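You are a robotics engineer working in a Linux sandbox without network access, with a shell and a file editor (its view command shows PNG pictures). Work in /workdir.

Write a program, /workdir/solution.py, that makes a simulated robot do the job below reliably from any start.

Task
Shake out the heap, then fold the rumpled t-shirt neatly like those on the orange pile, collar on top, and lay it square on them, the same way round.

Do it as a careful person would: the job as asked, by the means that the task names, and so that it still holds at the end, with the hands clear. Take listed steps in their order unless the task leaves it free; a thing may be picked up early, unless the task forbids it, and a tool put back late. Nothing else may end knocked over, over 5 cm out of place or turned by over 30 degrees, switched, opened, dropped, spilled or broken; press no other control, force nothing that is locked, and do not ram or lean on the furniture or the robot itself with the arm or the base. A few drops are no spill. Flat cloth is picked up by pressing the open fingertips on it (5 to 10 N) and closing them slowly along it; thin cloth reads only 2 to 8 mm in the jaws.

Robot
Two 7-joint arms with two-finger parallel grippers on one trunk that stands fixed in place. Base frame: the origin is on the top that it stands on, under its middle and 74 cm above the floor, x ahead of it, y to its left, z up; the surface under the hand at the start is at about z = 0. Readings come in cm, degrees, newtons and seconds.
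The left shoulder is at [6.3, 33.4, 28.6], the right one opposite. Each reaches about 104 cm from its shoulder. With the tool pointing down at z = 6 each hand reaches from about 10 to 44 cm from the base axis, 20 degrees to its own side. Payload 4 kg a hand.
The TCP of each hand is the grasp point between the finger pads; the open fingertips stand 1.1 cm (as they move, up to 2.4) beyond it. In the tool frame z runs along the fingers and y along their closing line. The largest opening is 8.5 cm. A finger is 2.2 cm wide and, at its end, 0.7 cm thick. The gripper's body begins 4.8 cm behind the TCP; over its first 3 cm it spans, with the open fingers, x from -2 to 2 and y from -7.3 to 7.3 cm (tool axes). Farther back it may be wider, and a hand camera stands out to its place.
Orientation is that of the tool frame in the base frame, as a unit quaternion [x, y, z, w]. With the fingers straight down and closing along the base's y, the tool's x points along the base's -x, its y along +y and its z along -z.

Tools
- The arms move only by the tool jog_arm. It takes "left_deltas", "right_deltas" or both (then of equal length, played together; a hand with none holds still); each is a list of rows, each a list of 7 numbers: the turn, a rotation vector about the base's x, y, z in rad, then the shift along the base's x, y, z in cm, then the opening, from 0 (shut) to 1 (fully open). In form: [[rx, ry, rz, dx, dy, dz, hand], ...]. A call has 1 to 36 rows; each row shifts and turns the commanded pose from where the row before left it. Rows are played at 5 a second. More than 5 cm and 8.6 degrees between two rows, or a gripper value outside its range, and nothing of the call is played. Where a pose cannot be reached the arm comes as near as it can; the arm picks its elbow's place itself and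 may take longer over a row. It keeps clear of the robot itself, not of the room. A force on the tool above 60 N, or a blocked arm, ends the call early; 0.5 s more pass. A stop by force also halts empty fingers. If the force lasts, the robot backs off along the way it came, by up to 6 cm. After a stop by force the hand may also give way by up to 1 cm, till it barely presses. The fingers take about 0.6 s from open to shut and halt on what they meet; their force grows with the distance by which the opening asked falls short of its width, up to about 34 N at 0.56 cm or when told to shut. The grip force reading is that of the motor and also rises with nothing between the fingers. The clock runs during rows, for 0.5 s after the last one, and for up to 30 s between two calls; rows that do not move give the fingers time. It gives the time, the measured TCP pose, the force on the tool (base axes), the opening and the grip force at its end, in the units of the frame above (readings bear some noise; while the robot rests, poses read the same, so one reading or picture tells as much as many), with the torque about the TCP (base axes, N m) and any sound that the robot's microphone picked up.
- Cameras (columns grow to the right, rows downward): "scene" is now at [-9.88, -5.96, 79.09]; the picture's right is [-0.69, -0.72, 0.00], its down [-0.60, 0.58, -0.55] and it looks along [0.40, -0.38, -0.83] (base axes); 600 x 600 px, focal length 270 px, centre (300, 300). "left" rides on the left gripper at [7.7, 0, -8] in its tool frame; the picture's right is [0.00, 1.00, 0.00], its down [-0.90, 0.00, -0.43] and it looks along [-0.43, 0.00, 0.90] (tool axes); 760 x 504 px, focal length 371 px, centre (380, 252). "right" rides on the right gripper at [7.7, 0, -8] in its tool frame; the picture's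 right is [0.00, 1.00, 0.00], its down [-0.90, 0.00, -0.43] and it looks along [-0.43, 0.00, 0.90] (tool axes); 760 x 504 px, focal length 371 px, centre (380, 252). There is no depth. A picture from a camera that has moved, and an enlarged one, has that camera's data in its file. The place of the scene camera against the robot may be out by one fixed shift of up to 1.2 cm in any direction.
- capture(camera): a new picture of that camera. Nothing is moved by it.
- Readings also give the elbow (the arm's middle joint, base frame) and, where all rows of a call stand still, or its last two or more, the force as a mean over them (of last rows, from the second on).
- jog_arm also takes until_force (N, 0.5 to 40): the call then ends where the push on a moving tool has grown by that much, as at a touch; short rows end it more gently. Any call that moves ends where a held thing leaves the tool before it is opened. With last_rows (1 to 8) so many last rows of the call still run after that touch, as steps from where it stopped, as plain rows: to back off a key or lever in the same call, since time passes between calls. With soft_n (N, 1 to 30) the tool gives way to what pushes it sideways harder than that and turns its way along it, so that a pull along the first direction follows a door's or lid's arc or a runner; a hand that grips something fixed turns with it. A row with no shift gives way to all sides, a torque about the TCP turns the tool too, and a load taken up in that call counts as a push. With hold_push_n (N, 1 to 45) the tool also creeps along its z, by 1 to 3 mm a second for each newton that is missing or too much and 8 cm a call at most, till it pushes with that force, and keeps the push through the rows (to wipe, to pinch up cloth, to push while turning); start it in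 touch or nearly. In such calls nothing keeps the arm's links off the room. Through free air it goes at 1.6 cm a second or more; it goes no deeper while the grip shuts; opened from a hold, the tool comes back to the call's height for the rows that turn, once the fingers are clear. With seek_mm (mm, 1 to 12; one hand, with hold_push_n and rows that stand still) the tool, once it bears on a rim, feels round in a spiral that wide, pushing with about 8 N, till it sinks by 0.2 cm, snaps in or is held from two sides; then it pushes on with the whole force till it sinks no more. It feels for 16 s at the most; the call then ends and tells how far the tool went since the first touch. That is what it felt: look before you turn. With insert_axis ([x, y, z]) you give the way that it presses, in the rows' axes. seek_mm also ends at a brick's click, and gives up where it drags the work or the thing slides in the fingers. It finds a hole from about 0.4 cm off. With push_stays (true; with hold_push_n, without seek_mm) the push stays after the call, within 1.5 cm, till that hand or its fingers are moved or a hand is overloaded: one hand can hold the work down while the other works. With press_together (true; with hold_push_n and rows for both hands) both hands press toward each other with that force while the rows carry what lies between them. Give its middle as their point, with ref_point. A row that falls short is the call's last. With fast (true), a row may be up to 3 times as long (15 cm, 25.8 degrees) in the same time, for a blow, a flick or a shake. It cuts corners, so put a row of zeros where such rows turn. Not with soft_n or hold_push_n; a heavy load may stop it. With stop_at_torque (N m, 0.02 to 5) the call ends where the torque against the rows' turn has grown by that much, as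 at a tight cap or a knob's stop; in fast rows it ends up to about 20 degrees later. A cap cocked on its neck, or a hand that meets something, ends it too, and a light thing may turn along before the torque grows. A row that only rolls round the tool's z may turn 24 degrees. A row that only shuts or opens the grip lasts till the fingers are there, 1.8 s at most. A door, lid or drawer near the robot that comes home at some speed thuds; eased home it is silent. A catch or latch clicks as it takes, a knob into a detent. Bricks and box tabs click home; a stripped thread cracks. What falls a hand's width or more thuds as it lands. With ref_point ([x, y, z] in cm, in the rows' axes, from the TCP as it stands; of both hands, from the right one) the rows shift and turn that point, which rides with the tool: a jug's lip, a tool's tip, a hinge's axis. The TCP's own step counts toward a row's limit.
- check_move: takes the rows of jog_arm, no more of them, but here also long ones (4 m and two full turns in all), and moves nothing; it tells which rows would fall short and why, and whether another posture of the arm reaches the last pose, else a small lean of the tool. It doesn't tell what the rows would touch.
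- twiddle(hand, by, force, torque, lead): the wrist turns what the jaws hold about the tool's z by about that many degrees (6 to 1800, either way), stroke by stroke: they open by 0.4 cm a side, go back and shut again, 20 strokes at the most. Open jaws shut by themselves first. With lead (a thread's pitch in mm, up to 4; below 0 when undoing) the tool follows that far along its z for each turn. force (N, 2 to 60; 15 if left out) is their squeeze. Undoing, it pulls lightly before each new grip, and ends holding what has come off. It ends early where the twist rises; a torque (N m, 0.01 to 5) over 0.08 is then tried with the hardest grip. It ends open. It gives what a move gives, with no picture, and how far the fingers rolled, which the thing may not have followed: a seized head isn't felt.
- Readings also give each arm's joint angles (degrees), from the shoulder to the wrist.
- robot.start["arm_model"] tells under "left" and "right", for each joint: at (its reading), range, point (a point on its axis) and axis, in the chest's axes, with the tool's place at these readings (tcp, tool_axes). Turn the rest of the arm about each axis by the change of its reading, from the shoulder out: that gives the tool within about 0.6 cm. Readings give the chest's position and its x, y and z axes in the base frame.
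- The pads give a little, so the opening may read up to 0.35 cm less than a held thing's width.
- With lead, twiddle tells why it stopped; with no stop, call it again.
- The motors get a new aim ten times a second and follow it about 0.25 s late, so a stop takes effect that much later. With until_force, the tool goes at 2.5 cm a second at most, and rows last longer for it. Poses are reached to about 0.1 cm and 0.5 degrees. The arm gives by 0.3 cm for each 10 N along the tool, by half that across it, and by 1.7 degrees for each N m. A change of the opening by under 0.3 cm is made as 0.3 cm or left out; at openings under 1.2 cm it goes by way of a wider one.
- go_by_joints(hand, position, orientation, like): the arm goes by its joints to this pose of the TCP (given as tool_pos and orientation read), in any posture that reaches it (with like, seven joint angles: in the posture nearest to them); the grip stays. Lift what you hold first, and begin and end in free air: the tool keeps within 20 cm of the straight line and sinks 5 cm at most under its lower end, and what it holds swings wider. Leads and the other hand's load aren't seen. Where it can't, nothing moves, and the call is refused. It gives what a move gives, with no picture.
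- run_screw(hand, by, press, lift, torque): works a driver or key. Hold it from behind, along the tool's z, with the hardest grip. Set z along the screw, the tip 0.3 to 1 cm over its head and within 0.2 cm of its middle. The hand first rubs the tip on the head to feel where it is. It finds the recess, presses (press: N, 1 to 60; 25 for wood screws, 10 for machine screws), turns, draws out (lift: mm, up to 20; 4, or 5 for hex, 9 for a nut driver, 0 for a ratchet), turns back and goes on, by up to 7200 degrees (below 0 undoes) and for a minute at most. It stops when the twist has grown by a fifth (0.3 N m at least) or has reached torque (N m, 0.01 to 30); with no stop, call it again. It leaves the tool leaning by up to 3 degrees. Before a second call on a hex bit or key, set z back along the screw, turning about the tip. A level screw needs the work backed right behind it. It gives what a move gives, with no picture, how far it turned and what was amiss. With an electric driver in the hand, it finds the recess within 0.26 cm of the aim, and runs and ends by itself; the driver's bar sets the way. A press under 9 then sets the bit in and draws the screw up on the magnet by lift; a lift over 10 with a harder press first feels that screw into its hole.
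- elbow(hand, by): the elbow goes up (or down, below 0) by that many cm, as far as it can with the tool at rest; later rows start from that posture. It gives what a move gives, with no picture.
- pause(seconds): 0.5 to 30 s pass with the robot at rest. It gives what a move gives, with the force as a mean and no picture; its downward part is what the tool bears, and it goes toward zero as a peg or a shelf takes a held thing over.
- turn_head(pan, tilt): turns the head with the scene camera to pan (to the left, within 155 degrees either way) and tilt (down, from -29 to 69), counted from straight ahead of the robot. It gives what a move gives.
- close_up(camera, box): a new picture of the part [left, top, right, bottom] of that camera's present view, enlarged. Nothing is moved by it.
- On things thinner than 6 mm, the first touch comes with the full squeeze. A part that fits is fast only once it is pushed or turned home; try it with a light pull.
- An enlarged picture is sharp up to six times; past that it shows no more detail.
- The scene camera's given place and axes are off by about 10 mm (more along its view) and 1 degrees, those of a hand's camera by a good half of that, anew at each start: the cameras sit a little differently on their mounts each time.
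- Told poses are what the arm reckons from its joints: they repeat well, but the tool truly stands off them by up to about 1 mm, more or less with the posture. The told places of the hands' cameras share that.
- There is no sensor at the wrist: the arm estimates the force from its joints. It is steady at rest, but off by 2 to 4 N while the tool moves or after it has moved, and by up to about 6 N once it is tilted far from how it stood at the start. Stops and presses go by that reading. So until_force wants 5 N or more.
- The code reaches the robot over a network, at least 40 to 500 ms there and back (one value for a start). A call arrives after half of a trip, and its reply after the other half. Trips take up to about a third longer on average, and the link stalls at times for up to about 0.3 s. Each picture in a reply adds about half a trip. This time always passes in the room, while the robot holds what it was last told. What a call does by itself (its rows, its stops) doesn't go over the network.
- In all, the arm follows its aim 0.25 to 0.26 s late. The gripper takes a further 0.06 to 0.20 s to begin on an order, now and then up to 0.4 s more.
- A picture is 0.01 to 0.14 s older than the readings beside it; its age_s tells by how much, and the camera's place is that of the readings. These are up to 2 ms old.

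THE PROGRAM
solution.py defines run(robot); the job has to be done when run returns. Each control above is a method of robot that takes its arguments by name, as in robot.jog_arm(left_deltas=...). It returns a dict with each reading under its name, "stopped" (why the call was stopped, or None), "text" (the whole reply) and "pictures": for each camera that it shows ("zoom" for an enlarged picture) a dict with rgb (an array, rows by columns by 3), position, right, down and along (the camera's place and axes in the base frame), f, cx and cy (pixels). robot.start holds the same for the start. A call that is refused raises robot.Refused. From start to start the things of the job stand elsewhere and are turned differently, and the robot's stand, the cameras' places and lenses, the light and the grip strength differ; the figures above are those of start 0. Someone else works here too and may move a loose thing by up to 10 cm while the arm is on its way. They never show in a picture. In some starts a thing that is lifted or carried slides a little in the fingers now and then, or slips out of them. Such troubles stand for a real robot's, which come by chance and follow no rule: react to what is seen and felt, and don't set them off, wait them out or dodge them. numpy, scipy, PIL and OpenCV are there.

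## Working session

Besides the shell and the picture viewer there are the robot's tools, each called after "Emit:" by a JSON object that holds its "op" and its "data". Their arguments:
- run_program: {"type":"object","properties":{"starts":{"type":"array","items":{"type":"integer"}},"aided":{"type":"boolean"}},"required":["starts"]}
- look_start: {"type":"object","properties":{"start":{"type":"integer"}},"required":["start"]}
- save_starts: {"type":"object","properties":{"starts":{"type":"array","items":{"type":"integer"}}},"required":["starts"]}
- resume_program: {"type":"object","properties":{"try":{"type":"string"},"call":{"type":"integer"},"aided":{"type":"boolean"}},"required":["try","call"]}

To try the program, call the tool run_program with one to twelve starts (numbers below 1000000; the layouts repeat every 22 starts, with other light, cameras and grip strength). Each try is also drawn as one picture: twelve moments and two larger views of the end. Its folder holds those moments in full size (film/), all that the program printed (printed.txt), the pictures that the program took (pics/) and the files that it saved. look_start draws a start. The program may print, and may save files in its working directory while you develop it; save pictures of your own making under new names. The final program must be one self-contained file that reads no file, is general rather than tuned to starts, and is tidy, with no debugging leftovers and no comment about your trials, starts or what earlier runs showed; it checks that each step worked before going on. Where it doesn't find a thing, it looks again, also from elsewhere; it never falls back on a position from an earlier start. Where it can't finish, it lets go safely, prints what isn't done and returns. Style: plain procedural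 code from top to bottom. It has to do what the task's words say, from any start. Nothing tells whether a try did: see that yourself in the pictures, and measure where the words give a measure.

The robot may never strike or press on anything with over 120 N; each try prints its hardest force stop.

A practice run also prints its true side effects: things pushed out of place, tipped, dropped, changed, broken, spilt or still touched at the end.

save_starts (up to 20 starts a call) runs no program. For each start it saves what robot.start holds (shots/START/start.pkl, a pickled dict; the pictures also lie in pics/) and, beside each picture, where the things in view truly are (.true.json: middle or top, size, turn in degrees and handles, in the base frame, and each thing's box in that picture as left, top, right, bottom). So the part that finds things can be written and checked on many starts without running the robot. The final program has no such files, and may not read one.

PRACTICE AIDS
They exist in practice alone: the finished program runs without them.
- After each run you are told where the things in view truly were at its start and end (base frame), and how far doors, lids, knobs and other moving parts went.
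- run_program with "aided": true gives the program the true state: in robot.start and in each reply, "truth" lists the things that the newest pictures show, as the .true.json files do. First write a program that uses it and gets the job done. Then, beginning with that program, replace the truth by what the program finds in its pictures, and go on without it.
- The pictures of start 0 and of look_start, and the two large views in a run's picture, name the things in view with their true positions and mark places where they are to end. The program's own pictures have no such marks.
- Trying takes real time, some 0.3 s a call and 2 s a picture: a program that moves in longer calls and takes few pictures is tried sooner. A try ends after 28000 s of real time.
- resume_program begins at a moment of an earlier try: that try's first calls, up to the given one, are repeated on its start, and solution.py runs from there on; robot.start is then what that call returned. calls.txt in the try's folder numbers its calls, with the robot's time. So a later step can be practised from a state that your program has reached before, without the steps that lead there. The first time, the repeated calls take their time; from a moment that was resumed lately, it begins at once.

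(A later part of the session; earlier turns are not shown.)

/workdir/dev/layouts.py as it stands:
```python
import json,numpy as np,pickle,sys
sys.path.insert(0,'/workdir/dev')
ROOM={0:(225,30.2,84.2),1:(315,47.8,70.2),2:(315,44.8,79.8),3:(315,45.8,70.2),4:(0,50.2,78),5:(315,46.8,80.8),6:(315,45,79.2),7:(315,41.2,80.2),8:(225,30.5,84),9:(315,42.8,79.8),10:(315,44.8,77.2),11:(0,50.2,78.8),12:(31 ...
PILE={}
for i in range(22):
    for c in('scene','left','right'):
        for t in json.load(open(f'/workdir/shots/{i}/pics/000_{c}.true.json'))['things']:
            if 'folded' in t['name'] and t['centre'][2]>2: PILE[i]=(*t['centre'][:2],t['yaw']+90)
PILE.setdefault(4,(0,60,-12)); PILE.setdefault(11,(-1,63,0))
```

```bash
cd /workdir; ls src; wc -l src/*.py; cat dev/t_dry.py; cat dev/dry.sh; cat dev/e8.py; cat dev/mk.sh
```

```text
10_basics.py
20_camera.py
30_arms.py
40_moves.py
50_looking.py
60_table.py
70_grips.py
75_shirt.py
80_opening.py
85_folding.py
99_run.py
    71 src/10_basics.py
   115 src/20_camera.py
   284 src/30_arms.py
   261 src/40_moves.py
   131 src/50_looking.py
   250 src/60_table.py
   127 src/70_grips.py
   222 src/75_shirt.py
   207 src/80_opening.py
   292 src/85_folding.py
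    87 src/99_run.py
  2047 total
import os,sys; sys.path.insert(0,'/workdir/dev')
exec(open('/workdir/solution.py').read().replace("open('log.txt','a')","open('/dev/null','a')")); exec(open('/workdir/dev/fakebot.py').read())
from layouts import *
import json,time
V=os.environ.get('V')
def short(a):
    k=a[0]
    return f'spread {a[4]:.0f}' if k=='spread' else f'take {a[2]:.0f}' if k=='take side' else f'Z{a[1]}{a[2][0]} {a[3]} {a[4].round()} {a[-1]}' if k=='first fold' else f'B {a[2]}' if k=='second fold' else ' '.join(map(str,a))
def low():
    if b.low[0]<-1.5: print('LOW',b.low[0],b.low[1],b.low[2][:3],end=' | ')
    if b.short: print('SHORT',b.short,end=' | ')
    b.low=(9,None); b.short=0
snap=dbg=save_state=lambda *a,**k:None
def take_tip(hand,expected):
    travel({hand:viewing_poses(hand,at(expected,0),38,{})[0]}); way=angle(expected-fingertips(OTHER[hand])[:2])
    pinch(plan_strokes({hand: at([expected] * 3, [0, 15, 30])}, way, 30)[1],way)
def watch(middle,size,z): stand_back(at(middle,z),0.4*size); return SimpleNamespace(pic=None)
take_picture=scene_picture=measure_pile=lambda *a:None
plan_view=lambda *a:SimpleNamespace(pic=None)
W=SimpleNamespace()
_tfc=take_far_corner
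def take_far_corner(view,hand):
    if W.n>5: raise SystemError('no side')
    return _tfc(view,hand)
def shirt_view(v):
    low(); W.n+=1
    if W.n>14: raise SystemError('loop')
    xy=square(known.shirt,90); poly=placed(W.poly,W.frame)
    m=cv2.fillPoly(np.zeros(xy.shape[:2],np.uint8),[np.round((poly-xy[0,0])/PIXEL).astype(np.int32)],1)>0
    return SimpleNamespace(xy=xy,shirt=m,seen=m|True,pic=None,z=0,rim=xy[m&(signed_distance(~m)<1.5*PIXEL)])
def log(*a):
    k=a[0]
    if k=='FAILED':
        W.n+=1; W.fails+=1
        if W.fails>int(os.environ.get('F',2)): print(*a); raise SystemError('failed')
    if k=='trail frame': W.frame=a[1]; W.poly=np.array([[-1,0],[4,-6],[38,-7],[42,0],[38,7],[4,6]]); W.sheet=False
    if k=='spread':
        W.opts[tuple(placed(a[3][None,:2]*[0,15],a[2])[0].round(3))]=a
    if k=='first fold': W.frame=a[4]+W.rng.normal(0,1,3)*[1,1,2]; W.poly=ONCE_FOLDED*[a[1],1]; W.held=a[8]; W.sheet=False
    if k in('places','places spread','places stacking','  option'):
        if V: print(*a)
    elif k=='! fold':
        print('B' if len(W.poly)>4 else 'S',a[1],end=' | ')
    elif k in('! move','! straighten') or not str(k).startswith(('[','  ','stretch','trail','!','PINCH','FRAME','shirt area','spread','pile')): print(short(a),end=' | ')
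_fo=fold_over
def fold_over(*a):
    _fo(*a); W.poly=STRIP if len(W.poly)>4 else STRIP*[1,.51]
_spread=spread
def spread(tip):
    W.opts={}; _spread(tip); a=W.opts[tuple(known.shirt.round(3))]
    print(f'spread {a[1]:.0f}+{a[4]:.0f} sw{a[5]} {a[6][0]}{a[7][0]}',end=' | ')
    W.sheet=True; W.frame,W.side=a[2],a[3][1]; W.hem=SIGNS[tip]*(1 if MODE<2 else -1); W.poly=SHEET*[W.hem,W.side]
def fitted_sides(view):
    return [(placed(SHEET_GRIPS*[W.hem,W.side],W.frame),W.frame[2]+angle(np.array([31*W.hem,18*W.side])))] if W.sheet else []
def find_face(pic,z,w,near): return 1,near
def stretch(most): return min(most,38) if most<50 else 53
def printed(v,b): return b&False
def face(*a): pass
def dev_again(): return False
known.pile_face=None
def look_down(target,size,z,hands=HANDS,distance=42,f=look_down): f(target,size,z,hands,distance); return SimpleNamespace(pic=None)
def facing_side(h,s): return -W.held
def check_stack(f): low(); print('DONE',end=' ')
def survey():
    known.room=np.array(ROOM[i%22],float); known.pile=np.array(PILE[i],float); known.pile_size=np.array([23,21.]); known.pile_top=4.1
    known.scene={k:np.array(v) for k,v in b.start['pictures']['scene'].items()}
    if i==4: known.pile=np.array([0.1,54.8,-22])
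    if abs(wrap(known.pile[2]-known.room[0]))>90: known.pile[2]+=180
    return []
def find_pile_and_heap(p):
    travel({h:viewing_poses(h,at([35,15*SIGNS[h]],0),42,{})[0] for h in HANDS[:1]})
    W.frame=np.r_[[np.array(t['centre'][:2]) for t in json.load(open(f'/workdir/shots/{i}/pics/000_scene.true.json'))['things'] if 'club' in t['name']][0],0]
    W.poly=10*unit(np.arange(0,360,30)); known.shirt=W.frame[:2]
def disk(name):
    f0=globals()[name].__wrapped__
    def f(*a):
        p=f'/tmp/cache/{i}_{name}_{"_".join(map(str,a))}.pkl'
        if not os.path.exists(p): pickle.dump(f0(*a),open(p,'wb'))
        return pickle.load(open(p,'rb'))
    f.cache_clear=lambda:None; globals()[name]=f
os.makedirs('/tmp/cache',exist_ok=True)
_travel=travel
def travel(*o):
    try: _travel(*o)
    except Failed:
        pickle.dump(({k:v for k,v in vars(known).items() if k!='robot'},o),open(f'/tmp/stuck{i}.pkl','wb')); raise
for n in('first_fold_places','spread_places'): disk(n)
_pc=plan_carry
def plan_carry(starts,ends,outward=None,slack=15,turn=None):
    c,p=_pc(starts,ends,outward,slack,turn)
    if c>float(os.environ.get('C',1e9)):
        print('\n  carry',round(c),[f.name for f in _tb.extract_stack()][-5:-1])
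        for h in p:
            r=clearance(h,p[h],other_shape(h,p)); r0=clearance(h,p[h])
            for q,a,a0 in zip(p[h],r,r0): print('     ',h,q.round()[:6],round(a,1),round(a0,1))
    return c,p
for a in sys.argv[1:]:
    i,MODE=map(int,a.split('.')); W.n=W.fails=0; W.rng=np.random.default_rng(i*4+MODE); W.sheet=False; W.held=1 if MODE%2==0 else -1
    for f in list(globals().values()):
        if hasattr(f,'cache_clear'): f.cache_clear()
    b=Bot(i); t=time.time(); print(a,end=': ')
    try: _run(b)
    except Exception: print('    EXC',_tb.format_exc().strip().split('\n')[-1],[(f.name,f.lineno) for f in _tb.extract_tb(sys.exc_info()[2])][-3:])
    print('cpu',round(time.time()-t,1),'sim',b.r['time'],'resets',b.resets,flush=True)
#!/bin/bash
# dry.sh "A LIST" "B LIST": two dry runs side by side
cd /workdir; export OMP_NUM_THREADS=1; cp solution.py /tmp/sol_dry.py
(timeout ${TO:-570} python3 dev/t_dry.py $1 > /tmp/a.txt 2>&1) & timeout ${TO:-570} python3 dev/t_dry.py $2 > /tmp/b.txt 2>&1; wait
cat /tmp/a.txt /tmp/b.txt | grep -v -e ^cpu -e EXC.Sys | sed "s/The shirt lies.*//; s/'//g; s/Trying again.*//; s/Starting over.*//; s/  */ /g" | tr '\n' ' ' | sed 's/\([0-9]*\.[0-3]: \)/\n\1/g' | cut -c1-420
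import sys as _sys
class OutOfTime(BaseException): pass
WALL,GATE=5600,4300
def dev_gate():
    if _time.time()-DEV.t0>GATE: raise OutOfTime()
def dev_again(): return _time.time()-DEV.t0<WALL-2300
_run=run
def run(robot):
    try: _run(Logged(robot))
    except OutOfTime: log('! out of wall time')
    except Exception: log(_tb.format_exc()); print(_tb.format_exc()[-300:])
#!/bin/bash
# practice build: sources + logging + an experiment
cd /workdir; cat src/*.py dev/devtools.py $1 > solution.py; python3 -m py_compile solution.py && echo built; date
```

```bash
cd /workdir; cat src/10_basics.py src/20_camera.py src/30_arms.py
```

```text
import cv2
import numpy as np
from functools import cache as remembered
from itertools import islice, product
from scipy.ndimage import distance_transform_edt, map_coordinates
from scipy.optimize import least_squares
from scipy.spatial.transform import Rotation
from scipy.stats import theilslopes
from types import SimpleNamespace

HANDS = ("left", "right")
OTHER = {"left": "right", "right": "left"}
SIGNS = {"left": 1, "right": -1}
UP = np.array([0.0, 0.0, 1.0])

# What the program knows so far: the robot, its last reading, the room, the pile and the cameras' mounts.
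known = SimpleNamespace()


class Failed(Exception):
    """A step did not work."""


class Missed(Failed):
    """The fingers did not get hold of the cloth, which lies about as before."""


class Untidy(Failed):
    """The shirt does not lie as the next step needs it."""


def unit(degrees):
    a = np.radians(degrees)
    return np.stack([np.cos(a), np.sin(a)], -1)


def angle(v):
    v = np.asarray(v)
    return np.degrees(np.arctan2(v[..., 1], v[..., 0]))


def wrap(degrees):
    return (degrees + 180) % 360 - 180


def length(v):
    return np.linalg.norm(v, axis=-1)


def normed(v):
    return v / np.maximum(length(v), 1e-9)[..., None]


def at(xy, z):
    """Points of the table's plan, raised to the height z."""
    xy = np.asarray(xy, float)[..., :2]
    return np.concatenate([xy, np.broadcast_to(z, xy.shape[:-1])[..., None]], -1)


def placed(points, frames):
    """Points given in a frame's own axes, in the base frame; a frame is [x, y, heading of its x axis]."""
    points, frames = np.asarray(points, float), np.asarray(frames, float)[..., None, :]
    xy = frames[..., :2] + points[..., :1] * unit(frames[..., 2]) + points[..., 1:2] * unit(frames[..., 2] + 90)
    return xy if points.shape[-1] == 2 else at(xy, points[..., 2])


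def within(xy, frame):
    """Points of the base frame in the axes of the frame."""
    return (np.asarray(xy)[..., :2] - frame[:2]) @ unit(frame[2] + np.array([0, 90])).T


# ---------------------------------------------------------------- cameras and the room

TABLE_WIDTH = 70.0


def corrected(pic, mount):
    """The picture with its camera shifted (cm) and turned (degrees) along the camera's own axes."""
    told = np.array([pic["right"], pic["down"], pic["along"]], float)
    right, down, along = Rotation.from_rotvec(np.radians(mount[3:])).as_matrix() @ told
    return dict(pic, position=pic["position"] + mount[:3] @ told, right=right, down=down, along=along)


def project(pic, points):
    d = np.asarray(points, float) - pic["position"]
    depth = np.maximum(d @ pic["along"], 1e-3)
    return np.stack([pic["cx"] - 0.5 + pic["f"] * (d @ pic["right"]) / depth,
                     pic["cy"] - 0.5 + pic["f"] * (d @ pic["down"]) / depth], -1)


def ray(pic, pixels):
    pixels = np.asarray(pixels, float) + 0.5
    return (pic["along"] + (pixels[..., :1] - pic["cx"]) / pic["f"] * pic["right"]
            + (pixels[..., 1:] - pic["cy"]) / pic["f"] * pic["down"])


def sample(image, pixels, outside=0):
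    pixels = np.clip(pixels, -1e4, 1e4).astype(np.float32)
    return cv2.remap(image, pixels[..., 0], pixels[..., 1], cv2.INTER_LINEAR, borderValue=outside)


def redness(rgb):
    """About 0 on grey things and 0.4 or more on orange cloth, whatever the light."""
    rgb = cv2.GaussianBlur(rgb.astype(np.float32), (0, 0), 0.8)
    return (rgb[..., 0] - rgb[..., 2]) / (rgb[..., 0] + rgb[..., 2] + 12)


def grey_brightness(pic):
    """Log brightness of the picture; NaN on and near cloth and the robot."""
    light = cv2.GaussianBlur(pic["rgb"].astype(np.float32).mean(2), (0, 0), 0.8)
    hidden = (redness(pic["rgb"]) > 0.25) | pic["robot"]
    hidden = cv2.dilate(hidden.astype(np.uint8), np.ones((7, 7))) > 0
    return np.where(hidden, np.nan, np.log(light + 5)).astype(np.float32)


def find_corner(pics):
    """The heading of the back wall and the distances of the back and end walls, roughly."""
    grid = np.stack(np.meshgrid(*[np.arange(-110, 110, 0.5)] * 2), -1)
    votes = []
    for pic in pics:
        plan = sample(grey_brightness(pic), project(pic, at(grid, 0)), np.nan)
        dy, dx = np.gradient(cv2.GaussianBlur(plan, (0, 0), 1.0), 0.5)
        edge = np.hypot(dx, dy) > 0.03
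        votes.append(np.c_[grid[edge], angle(np.c_[dx[edge], dy[edge]]), np.minimum(np.hypot(dx, dy)[edge], 0.15)])
    votes = np.vstack(votes)
    distances = np.arange(15, 110, 0.5)

    def strongest_line(votes, heading):
        v = votes[abs(wrap(votes[:, 2] - heading)) < 6]
        weight = np.histogram(v[:, :2] @ unit(heading), distances, weights=v[:, 3])[0]
        weight = np.convolve(weight, [1, 2, 3, 3, 3, 2, 1], "same")
        return weight.max(), distances[weight.argmax()]

    corners = []
    for heading in range(360):
        weight, back = strongest_line(votes, heading)
        on_table = abs(back - votes[:, :2] @ unit(heading) - TABLE_WIDTH / 2) < TABLE_WIDTH / 2 - 4
        end_weight, end = strongest_line(votes[on_table], heading + 90)
        corners.append((weight * end_weight, heading, back, end))
    return np.array(max(corners)[1:])


def wall_foot(room, wall, along, beyond=0.0):
    """Points where the table meets the back (0) or end (1) wall, so far from their corner."""
    normal, side = unit(room[0] + 90 * wall), unit(room[0] + 90 - 90 * wall)
    xy = (room[1 + wall] + np.asarray(beyond))[..., None] * normal + (room[2 - wall] - along)[..., None] * side
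    return at(xy, 0)


def edge_pixels(pic, light, room, wall, reach):
    """Pixels within reach (cm) of a wall's foot at which the dark table gives way to the light wall."""
    along = np.arange(2.0, (130, 62)[wall], 1.0)
    beyond = np.arange(-reach - 1, reach + 1, 0.05)
    pixels = project(pic, wall_foot(room, wall, along[:, None], beyond[None]))
    rise = np.gradient(cv2.GaussianBlur(sample(light, pixels, np.nan), (0, 0), 2.5, sigmaY=0.01), 0.05, axis=1)
    rise = np.nan_to_num(rise, nan=-1)[:, 16:-16]
    best = rise.argmax(1)
    rows = np.flatnonzero((rise.max(1) > 0.2) & (best > 0) & (best < rise.shape[1] - 1))
    return pixels[rows, best[rows] + 16]


def calibrate(shots, room):
    """Fit the walls and the three cameras' mounts so that all pictures agree on the walls' feet."""
    cameras = ("scene",) + HANDS
    spread = np.array([[0.9] * 3 + [0.7] * 3, [0.4] * 3 + [0.4] * 3, [0.4] * 3 + [0.4] * 3])
    lights = [grey_brightness(pic) for _, pic in shots]
    x = np.r_[room, np.zeros(18)]

    def views(x):
        return [corrected(pic, x[3:].reshape(3, 6)[cameras.index(name)]) for name, pic in shots]

    def misfit(x, edges):
        pics, out = views(x), [x[3:] / spread.ravel()]
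        for shot, wall, pixels in edges:
            ends = wall_foot(x, wall, np.array([0.0, 50.0])) - pics[shot]["position"]
            off = normed(ray(pics[shot], pixels)) @ normed(np.cross(*ends)) / 0.004
            out.append(off / np.sqrt(1 + (off / 2) ** 2))
        return np.concatenate(out)

    for reach in (5, 2.5, 1.2):
        edges = [(i, wall, edge_pixels(pic, lights[i], x, wall, reach))
                 for i, pic in enumerate(views(x)) for wall in (0, 1)]
        x = least_squares(misfit, x, args=([e for e in edges if len(e[2]) > 6],), max_nfev=25).x
    return x[:3], dict(zip(cameras, x[3:].reshape(3, 6)))


# ---------------------------------------------------------------- the arms' geometry
# A pose is [x, y, z, yaw, lean x, lean y, opening]: yaw is the heading of the hand's camera side, the lean is
# how far (degrees) and which way the fingers point off straight down, and the opening is in cm.

UPPER_ARM, FOREARM, HAND = 42.1, 31.4, 31.0
FULL_OPENING, PINCH_OPENING = 8.5, 3.5
JOINT_MARGIN = 2.0  # degrees kept from each joint's limits
# Balls (x, y, z, radius) in the tool's frame that cover the hand; the first four open with the fingers.
HAND_BALLS = np.array([[0, 0.3, 1.0, 1.2], [0, -0.3, 1.0, 1.2], [0, 1.5, -2.5, 1.7], [0, -1.5, -2.5, 1.7],
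                       [0, 5.2, -7, 2.0], [0, -5.2, -7, 2.0], [0, 0, -9, 4.0], [8.3, 0, -9.2, 3.0],
                       [5, 2.7, -15.5, 2.6], [5, -2.7, -15.5, 2.6], [0, 0, -15, 4.5], [0, 0, -23, 5.2],
                       [0, 0, -HAND, 7.0]])
RADII = np.r_[HAND_BALLS[:, 3], 6.0, 6.0, 7.5, 6.5, 6.5, 6.5]
ELBOW_DRIFT = np.r_[np.zeros(len(HAND_BALLS)), 1.0, 2.0, 3.0, 1.0]  # more room for an elbow that is not known
LEANS = np.vstack([[0, 0]] + [tilt * unit(np.arange(0, 360, 360 / n)) for tilt, n in
                              ((10, 8), (20, 12), (30, 16), (42, 16), (55, 16), (70, 20), (85, 20))])


def changed(pose, shift=(0, 0, 0), opening=None):
    """The pose, shifted and with another opening."""
    pose = np.array(pose, float)
    pose[..., :3] += shift
    if opening is not None:
        pose[..., 6] = opening
    return pose


def tool_turn(poses):
    poses = np.atleast_2d(poses)
    zero = np.zeros(len(poses))
    return (Rotation.from_rotvec(np.radians(np.c_[poses[:, 5], -poses[:, 4], zero]))
            * Rotation.from_rotvec(np.radians(np.c_[zero, zero, poses[:, 3]])) * Rotation.from_quat([1, 0, 0, 0]))


def poses_of(places, turns, opening):
    """Poses for the TCP's places and the tool's turns."""
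    fingers = turns.apply(UP).reshape(-1, 3)
    lean = normed(fingers[:, :2]) * np.degrees(np.arccos(np.clip(-fingers[:, 2:], -1, 1)))
    upright = Rotation.from_rotvec(np.radians(np.c_[-lean[:, 1], lean[:, 0], 0 * lean[:, 0]])) * turns
    return np.c_[np.reshape(places, (-1, 3)), angle(upright.apply([1, 0, 0])), lean, np.full(len(lean), opening)]


def chain(hand, joints):
    """For rows of joint angles: a point on each joint's axis, the axes, and the tool's place and turn."""
    model, joints = known.model[hand], np.atleast_2d(joints)
    turn, shift, points, axes = np.eye(3)[None], known.chest[None], [], []
    for point, axis, change in zip(model["point"], model["axis"], np.radians(joints - model["at"]).T):
        step = Rotation.from_rotvec(change[:, None] * normed(axis)).as_matrix()
        place = turn @ point + shift
        turn = turn @ step
        shift = place - turn @ point
        points.append(turn @ point + shift)
        axes.append(turn @ axis)
    return np.stack(points, 1), np.stack(axes, 1), turn @ model["tcp"] + shift, turn @ model["tool_axes"].T


def joint_room(hand, joints):
    low, high = known.model[hand]["range"].T
    return np.minimum(joints - low, high - joints)


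def stepped(hand, joints, pose, free=1.0):
    """The joint angles after the smallest move of the free joints toward the pose, which is how the arm moves."""
    points, axes, tcp, turn = chain(hand, joints)
    slopes = np.concatenate([np.cross(axes, tcp[:, None] - points), 30 * axes], 2).transpose(0, 2, 1)
    error = np.c_[pose[:3] - tcp, 30 * (tool_turn(pose) * Rotation.from_matrix(turn).inv()).as_rotvec()]
    for _ in range(3):
        step = np.degrees(np.linalg.pinv(slopes * free, 1e-3) @ error[..., None])[..., 0]
        after = joints + step / np.maximum(abs(step).max(1, keepdims=True) / 25, 1)
        if joint_room(hand, after).min() > -1e-6:
            break
        free = free * (joint_room(hand, after) > 0)[:, None]
    return np.clip(after, *known.model[hand]["range"].T)


def postures(hand, pose):
    """Joint angles that reach the pose with the elbow straight up, and swung a little to either side."""
    heading = angle(arm_shape(hand, pose)[0][0, len(HAND_BALLS) - 1] - known.shoulder[hand])
    ways = np.sign(known.model[hand]["axis"][:, 2])
    joints = np.array([[heading * ways[0], 25, twist, 85, 0, 75, (pose[3] - heading) * ways[6]]
                       for twist in (0, -20, 20, -40, 40)])
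    for _ in range(14):
        joints = stepped(hand, joints, pose, np.arange(7) != 2)
    return joints[length(chain(hand, joints)[2] - pose[:3]) < 0.5]


def arm_shape(hand, poses, joints=None):
    """The balls that cover the arm at each pose, and the room (about cm) that its joints have left.

    Without joint angles, the elbow is taken to point straight up.
    """
    poses = np.atleast_2d(poses)
    axes, shoulder = tool_turn(poses).as_matrix(), known.shoulder[hand]
    local = np.tile(HAND_BALLS[:, :3], (len(poses), 1, 1))
    local[:, :4, 1] += np.sign(HAND_BALLS[:4, 1]) * poses[:, 6:] / 2
    balls = poses[:, None, :3] + local @ axes.transpose(0, 2, 1)
    wrist = balls[:, -1]
    if joints is None:
        span, out = length(wrist - shoulder), normed(wrist - shoulder)
        cos = np.clip((UPPER_ARM ** 2 + span ** 2 - FOREARM ** 2) / (2 * UPPER_ARM * span), -1, 1)[:, None]
        elbow = shoulder + UPPER_ARM * (cos * out + np.sqrt(1 - cos ** 2) * normed(UP - out[:, 2:] * out))
        forearm, heading = normed(wrist - elbow), angle(out)
        bend = np.degrees(np.arccos(np.clip((forearm * axes[:, :, 2]).sum(1), -1, 1)))
        hinge, level = np.cross(forearm, axes[:, :, 2]), at(unit(heading + 90), 0)
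        hinge = hinge * np.sign((hinge * level).sum(1, keepdims=True) + 0.1) + 0.2 * level
        roll = angle(np.c_[-(hinge * axes[:, :, 1]).sum(1), (hinge * axes[:, :, 0]).sum(1)])
        roll = poses[:, 3] - heading + wrap(roll - poses[:, 3] + heading)
        forward = ((elbow - shoulder)[:, :2] * unit(heading)).sum(1)
        room = np.minimum.reduce([72.5 - span, span - 25, (114 - bend) / 3, 0.7 + bend / 9, (166 - abs(roll)) / 5,
                                  length(wrist[:, :2] - shoulder[:2]) - 12, (135 - abs(heading)) / 5,
                                  (forward + 22) / 6])
    else:
        points, _, tcp, turn = chain(hand, joints)
        short = length(tcp - poses[:, :3]) + 10 * length((turn - axes).reshape(-1, 9))
        elbow, room = points[:, 3], np.atleast_2d(joint_room(hand, joints)).min(1) / 4 + 1.7
        room = room - 2 * np.maximum(short - 0.5, 0) * (room < 2.5)
    links = [wrist + (elbow - wrist) * k for k in (1 / 3, 2 / 3, 1)]
    links += [elbow + (shoulder - elbow) * k for k in (1 / 3, 2 / 3, 1)]
    return np.concatenate([balls, np.stack(links, 1)], 1), room


def present_shape(hand):
    return arm_shape(hand, known.pose[hand], np.array(known.reading[hand + "_joint angles"]))[0]


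def wall_distances(xy):
    """How far points are from the back wall and from the end wall."""
    xy = np.asarray(xy)[..., :2]
    return known.room[1] - xy @ unit(known.room[0]), known.room[2] - xy @ unit(known.room[0] + 90)


def gaps(balls, radii, others, other_radii):
    d = balls[..., :, None, :] - others[..., None, :, :]
    return (np.sqrt(np.einsum("...i,...i", d, d)) - radii[:, None] - other_radii).min((-1, -2))


def pile_distance(xy):
    beyond = abs(within(xy, known.pile)) - known.pile_size / 2
    return length(np.maximum(beyond, 0)) + np.minimum(beyond.max(-1), 0)


def room_clearance(balls, drift=0.0):
    """The least room (cm) between an arm's balls and the walls, the table and the pile."""
    moving, radii, n = balls[:, :-2], RADII[:-2], len(HAND_BALLS)
    rooms = [np.minimum(*wall_distances(moving)) - radii - drift, (moving[..., 2] - radii)[:, 4:] - 1]
    if known.pile is not None:
        rooms.append(np.maximum(pile_distance(moving[:, 2:n]), moving[:, 2:n, 2] - known.pile_top) - radii[2:n] + 1.5)
    return np.hstack(rooms).min(1)


def clearance(hand, poses, other_balls=None, joints=None):
    """The least room (about cm) that each pose leaves: to joint limits, the room, the trunk and both arms."""
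    balls, play_left = arm_shape(hand, poses, joints)
    moving, radii, n = balls[:, :-2], RADII[:-2], len(HAND_BALLS)
    trunk = np.hypot(np.maximum(abs(moving[..., 0] + 2) - 4, 0), moving[..., 1]) - 5 - radii
    rooms = [play_left, room_clearance(balls, ELBOW_DRIFT if joints is None else 0), trunk.min(1),
             gaps(balls[:, :n], RADII[:n], balls[:, -2:], RADII[-2:])]
    for shoulder in known.shoulder.values():
        above = np.maximum(moving[:, :n, 2] - shoulder[2], 0)
        rooms.append((np.hypot(length(moving[:, :n, :2] - shoulder[:2]), above) - 5 - radii[:n]).min(1))
    if other_balls is not None:
        rooms.append(gaps(balls[:, 4:-1], RADII[4:-1], other_balls[..., 4:, :], RADII[4:]) - 1)
    return np.minimum.reduce(rooms)


def between(poses, count):
    """The path through the poses with so many steps to each leg."""
    poses = np.asarray(poses, float)
    part = np.arange(1, count + 1)[:, None] / count
    steps = poses[..., :-1, None, :] + part * np.diff(poses, axis=-2)[..., None, :]
    return steps.reshape(*poses.shape[:-2], -1, poses.shape[-1])


def other_shape(hand, paths):
    """The balls of the other arm: along its path if it has one, else where it is."""
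    return arm_shape(OTHER[hand], paths[OTHER[hand]])[0] if OTHER[hand] in paths else present_shape(OTHER[hand])


def path_clearance(paths):
    """The least room along the hands' paths (of equal length); a hand without one stays where it is."""
    dense = {h: between(paths[h], 4) for h in paths}
    return min(clearance(h, dense[h], other_shape(h, dense)).min() for h in paths)


def strain(room):
    return np.maximum(3.5 - room, 0) ** 2 + 40 * np.maximum(1 - room, 0)


def opened(poses, outward):
    """The poses with the fingers open, the inner one where the shut fingertips were."""
    poses = np.atleast_2d(poses)
    _, across, along = tool_turn(poses).as_matrix().transpose(2, 0, 1)
    sweep = across * np.sign(across[:, :2] @ unit(outward))[:, None] * PINCH_OPENING / 2
    return changed(poses, sweep + along * (finger_length(0) - finger_length(PINCH_OPENING)), PINCH_OPENING)


def best_leans(hand, points, yaws, outward, others):
    """For the best of the yaws: (cost, poses) with the shut fingertips at the points, leaning only as needed.

    With an outward heading the path starts with a pinch, which needs both fingertips level.
    """
    best = (np.inf, None)
    for yaw, extra in sorted(yaws, key=lambda option: option[1]):
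        if extra > best[0]:
            break
        first = known.pose[hand][None, 4:6] if outward is None else np.arange(-40, 41, 10)[:, None] * unit(yaw[0])
        total, before, came, stages = np.zeros(len(first)), first, [], []
        for i, point in enumerate(points):
            leans = np.vstack([first, LEANS[length(LEANS) < 45 + 1.5 * point[2]]]) if i else first
            poses = np.c_[np.tile([*point, yaw[i]], (len(leans), 1)), leans, np.zeros(len(leans))]
            poses[:, :3] = hand_point(poses)
            room = clearance(hand, poses if i or outward is None else opened(poses, outward),
                             None if others is None else others[i % len(others)])
            change = length(leans[:, None] - before[None])
            ways = total + 0.12 * change + 0.002 * change ** 2
            came.append(ways.argmin(1))
            total, before = ways.min(1) + strain(room) + (0.02 if i else 0.08) * length(leans), leans
            stages.append(poses)
            if total.min() + extra > best[0]:
                break
        else:
            picks = [int(total.argmin())]
            for step in came[:0:-1]:
                picks.insert(0, step[picks[0]])
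            best = total.min() + extra, np.array([stage[k] for stage, k in zip(stages, picks)])
    return best


def finger_length(opening):
    """How far the fingertips stand beyond the TCP."""
    return np.minimum(np.sqrt(5.71 ** 2 - (np.asarray(opening) / 2 - 0.49) ** 2) - 3.2, 2.45)


def hand_point(tip_poses):
    """Where the TCP is when the fingertips are at the pose's point; leaning tips stand on their lower edge."""
    tip_poses = np.atleast_2d(tip_poses)
    axes = tool_turn(tip_poses).as_matrix()
    return (tip_poses[:, :3] - finger_length(tip_poses[:, 6:]) * axes[:, :, 2]
            + 0.9 * abs(axes[:, 2, :1]) * UP)


def yaw_choices(hand, point, closing, slack):
    """(yaw, cost) for each way to have the fingers close within slack degrees of a heading."""
    heading = angle(point[:2] - known.shoulder[hand][:2])
    yaws = []
    for off in np.arange(-slack, slack + 1, 15 if slack < 60 else 30):
        for side in (90, -90):
            yaw = heading + wrap(closing + off + side - heading)
            if abs(yaw - heading) < 165:
                yaws.append((yaw, 0.005 * off ** 2 * (slack < 90) + 0.015 * abs(yaw - heading)))
    return yaws


def brushing_cost(left, right):
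    """The cost of cloth, hanging between these points of the two hands, coming near the trunk or a shoulder."""
    left, right = left[..., None, :2], right[..., None, :2]
    posts = np.array([known.chest, *known.shoulder.values()])[:, :2] - left
    part = np.clip((posts * (right - left)).sum(-1) / (length(right - left) ** 2 + 1), 0, 1)
    return np.maximum(12 - length(posts - part[..., None] * (right - left)), 0).max((-1, -2)) ** 2


def plan_strokes(points, outward=None, slack=15, turn=0.0):
    """(cost, poses) for one or both hands' fingertips to run through their points together.

    The hands turn by about turn (in all, or up to each point). With outward, the heading from the cloth to its
    edge, the first points are pinches; without, the hands go on from where they are.
    """
    paths, costs = {}, {}
    for hand in (list(points) * 2)[:2 * len(points) - 1]:
        other, part = OTHER[hand], np.linspace(0, 1, len(points[hand]))
        turns = turn * part if np.isscalar(turn) else np.asarray(turn)
        in_the_way = other in paths or (other not in points and not known.pose[other][6])
        if outward is None:
            yaws = [(known.pose[hand][3] + turns + off * part, 0.06 * abs(off))
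                    for off in range(-slack, slack + 1, 30 if slack > 15 else 15)]
        else:
            yaws = [(yaw + turns, cost) for yaw, cost in yaw_choices(hand, points[hand][0], outward, slack)]
        costs[hand], paths[hand] = best_leans(hand, np.asarray(points[hand], float), yaws, outward,
                                              other_shape(hand, paths) if in_the_way else None)
    held = [between(path, 3) for path in paths.values()]
    brushing = brushing_cost(held[0], held[-1])
    return sum(costs.values()) + strain(path_clearance(paths) + 1) + brushing, paths
```

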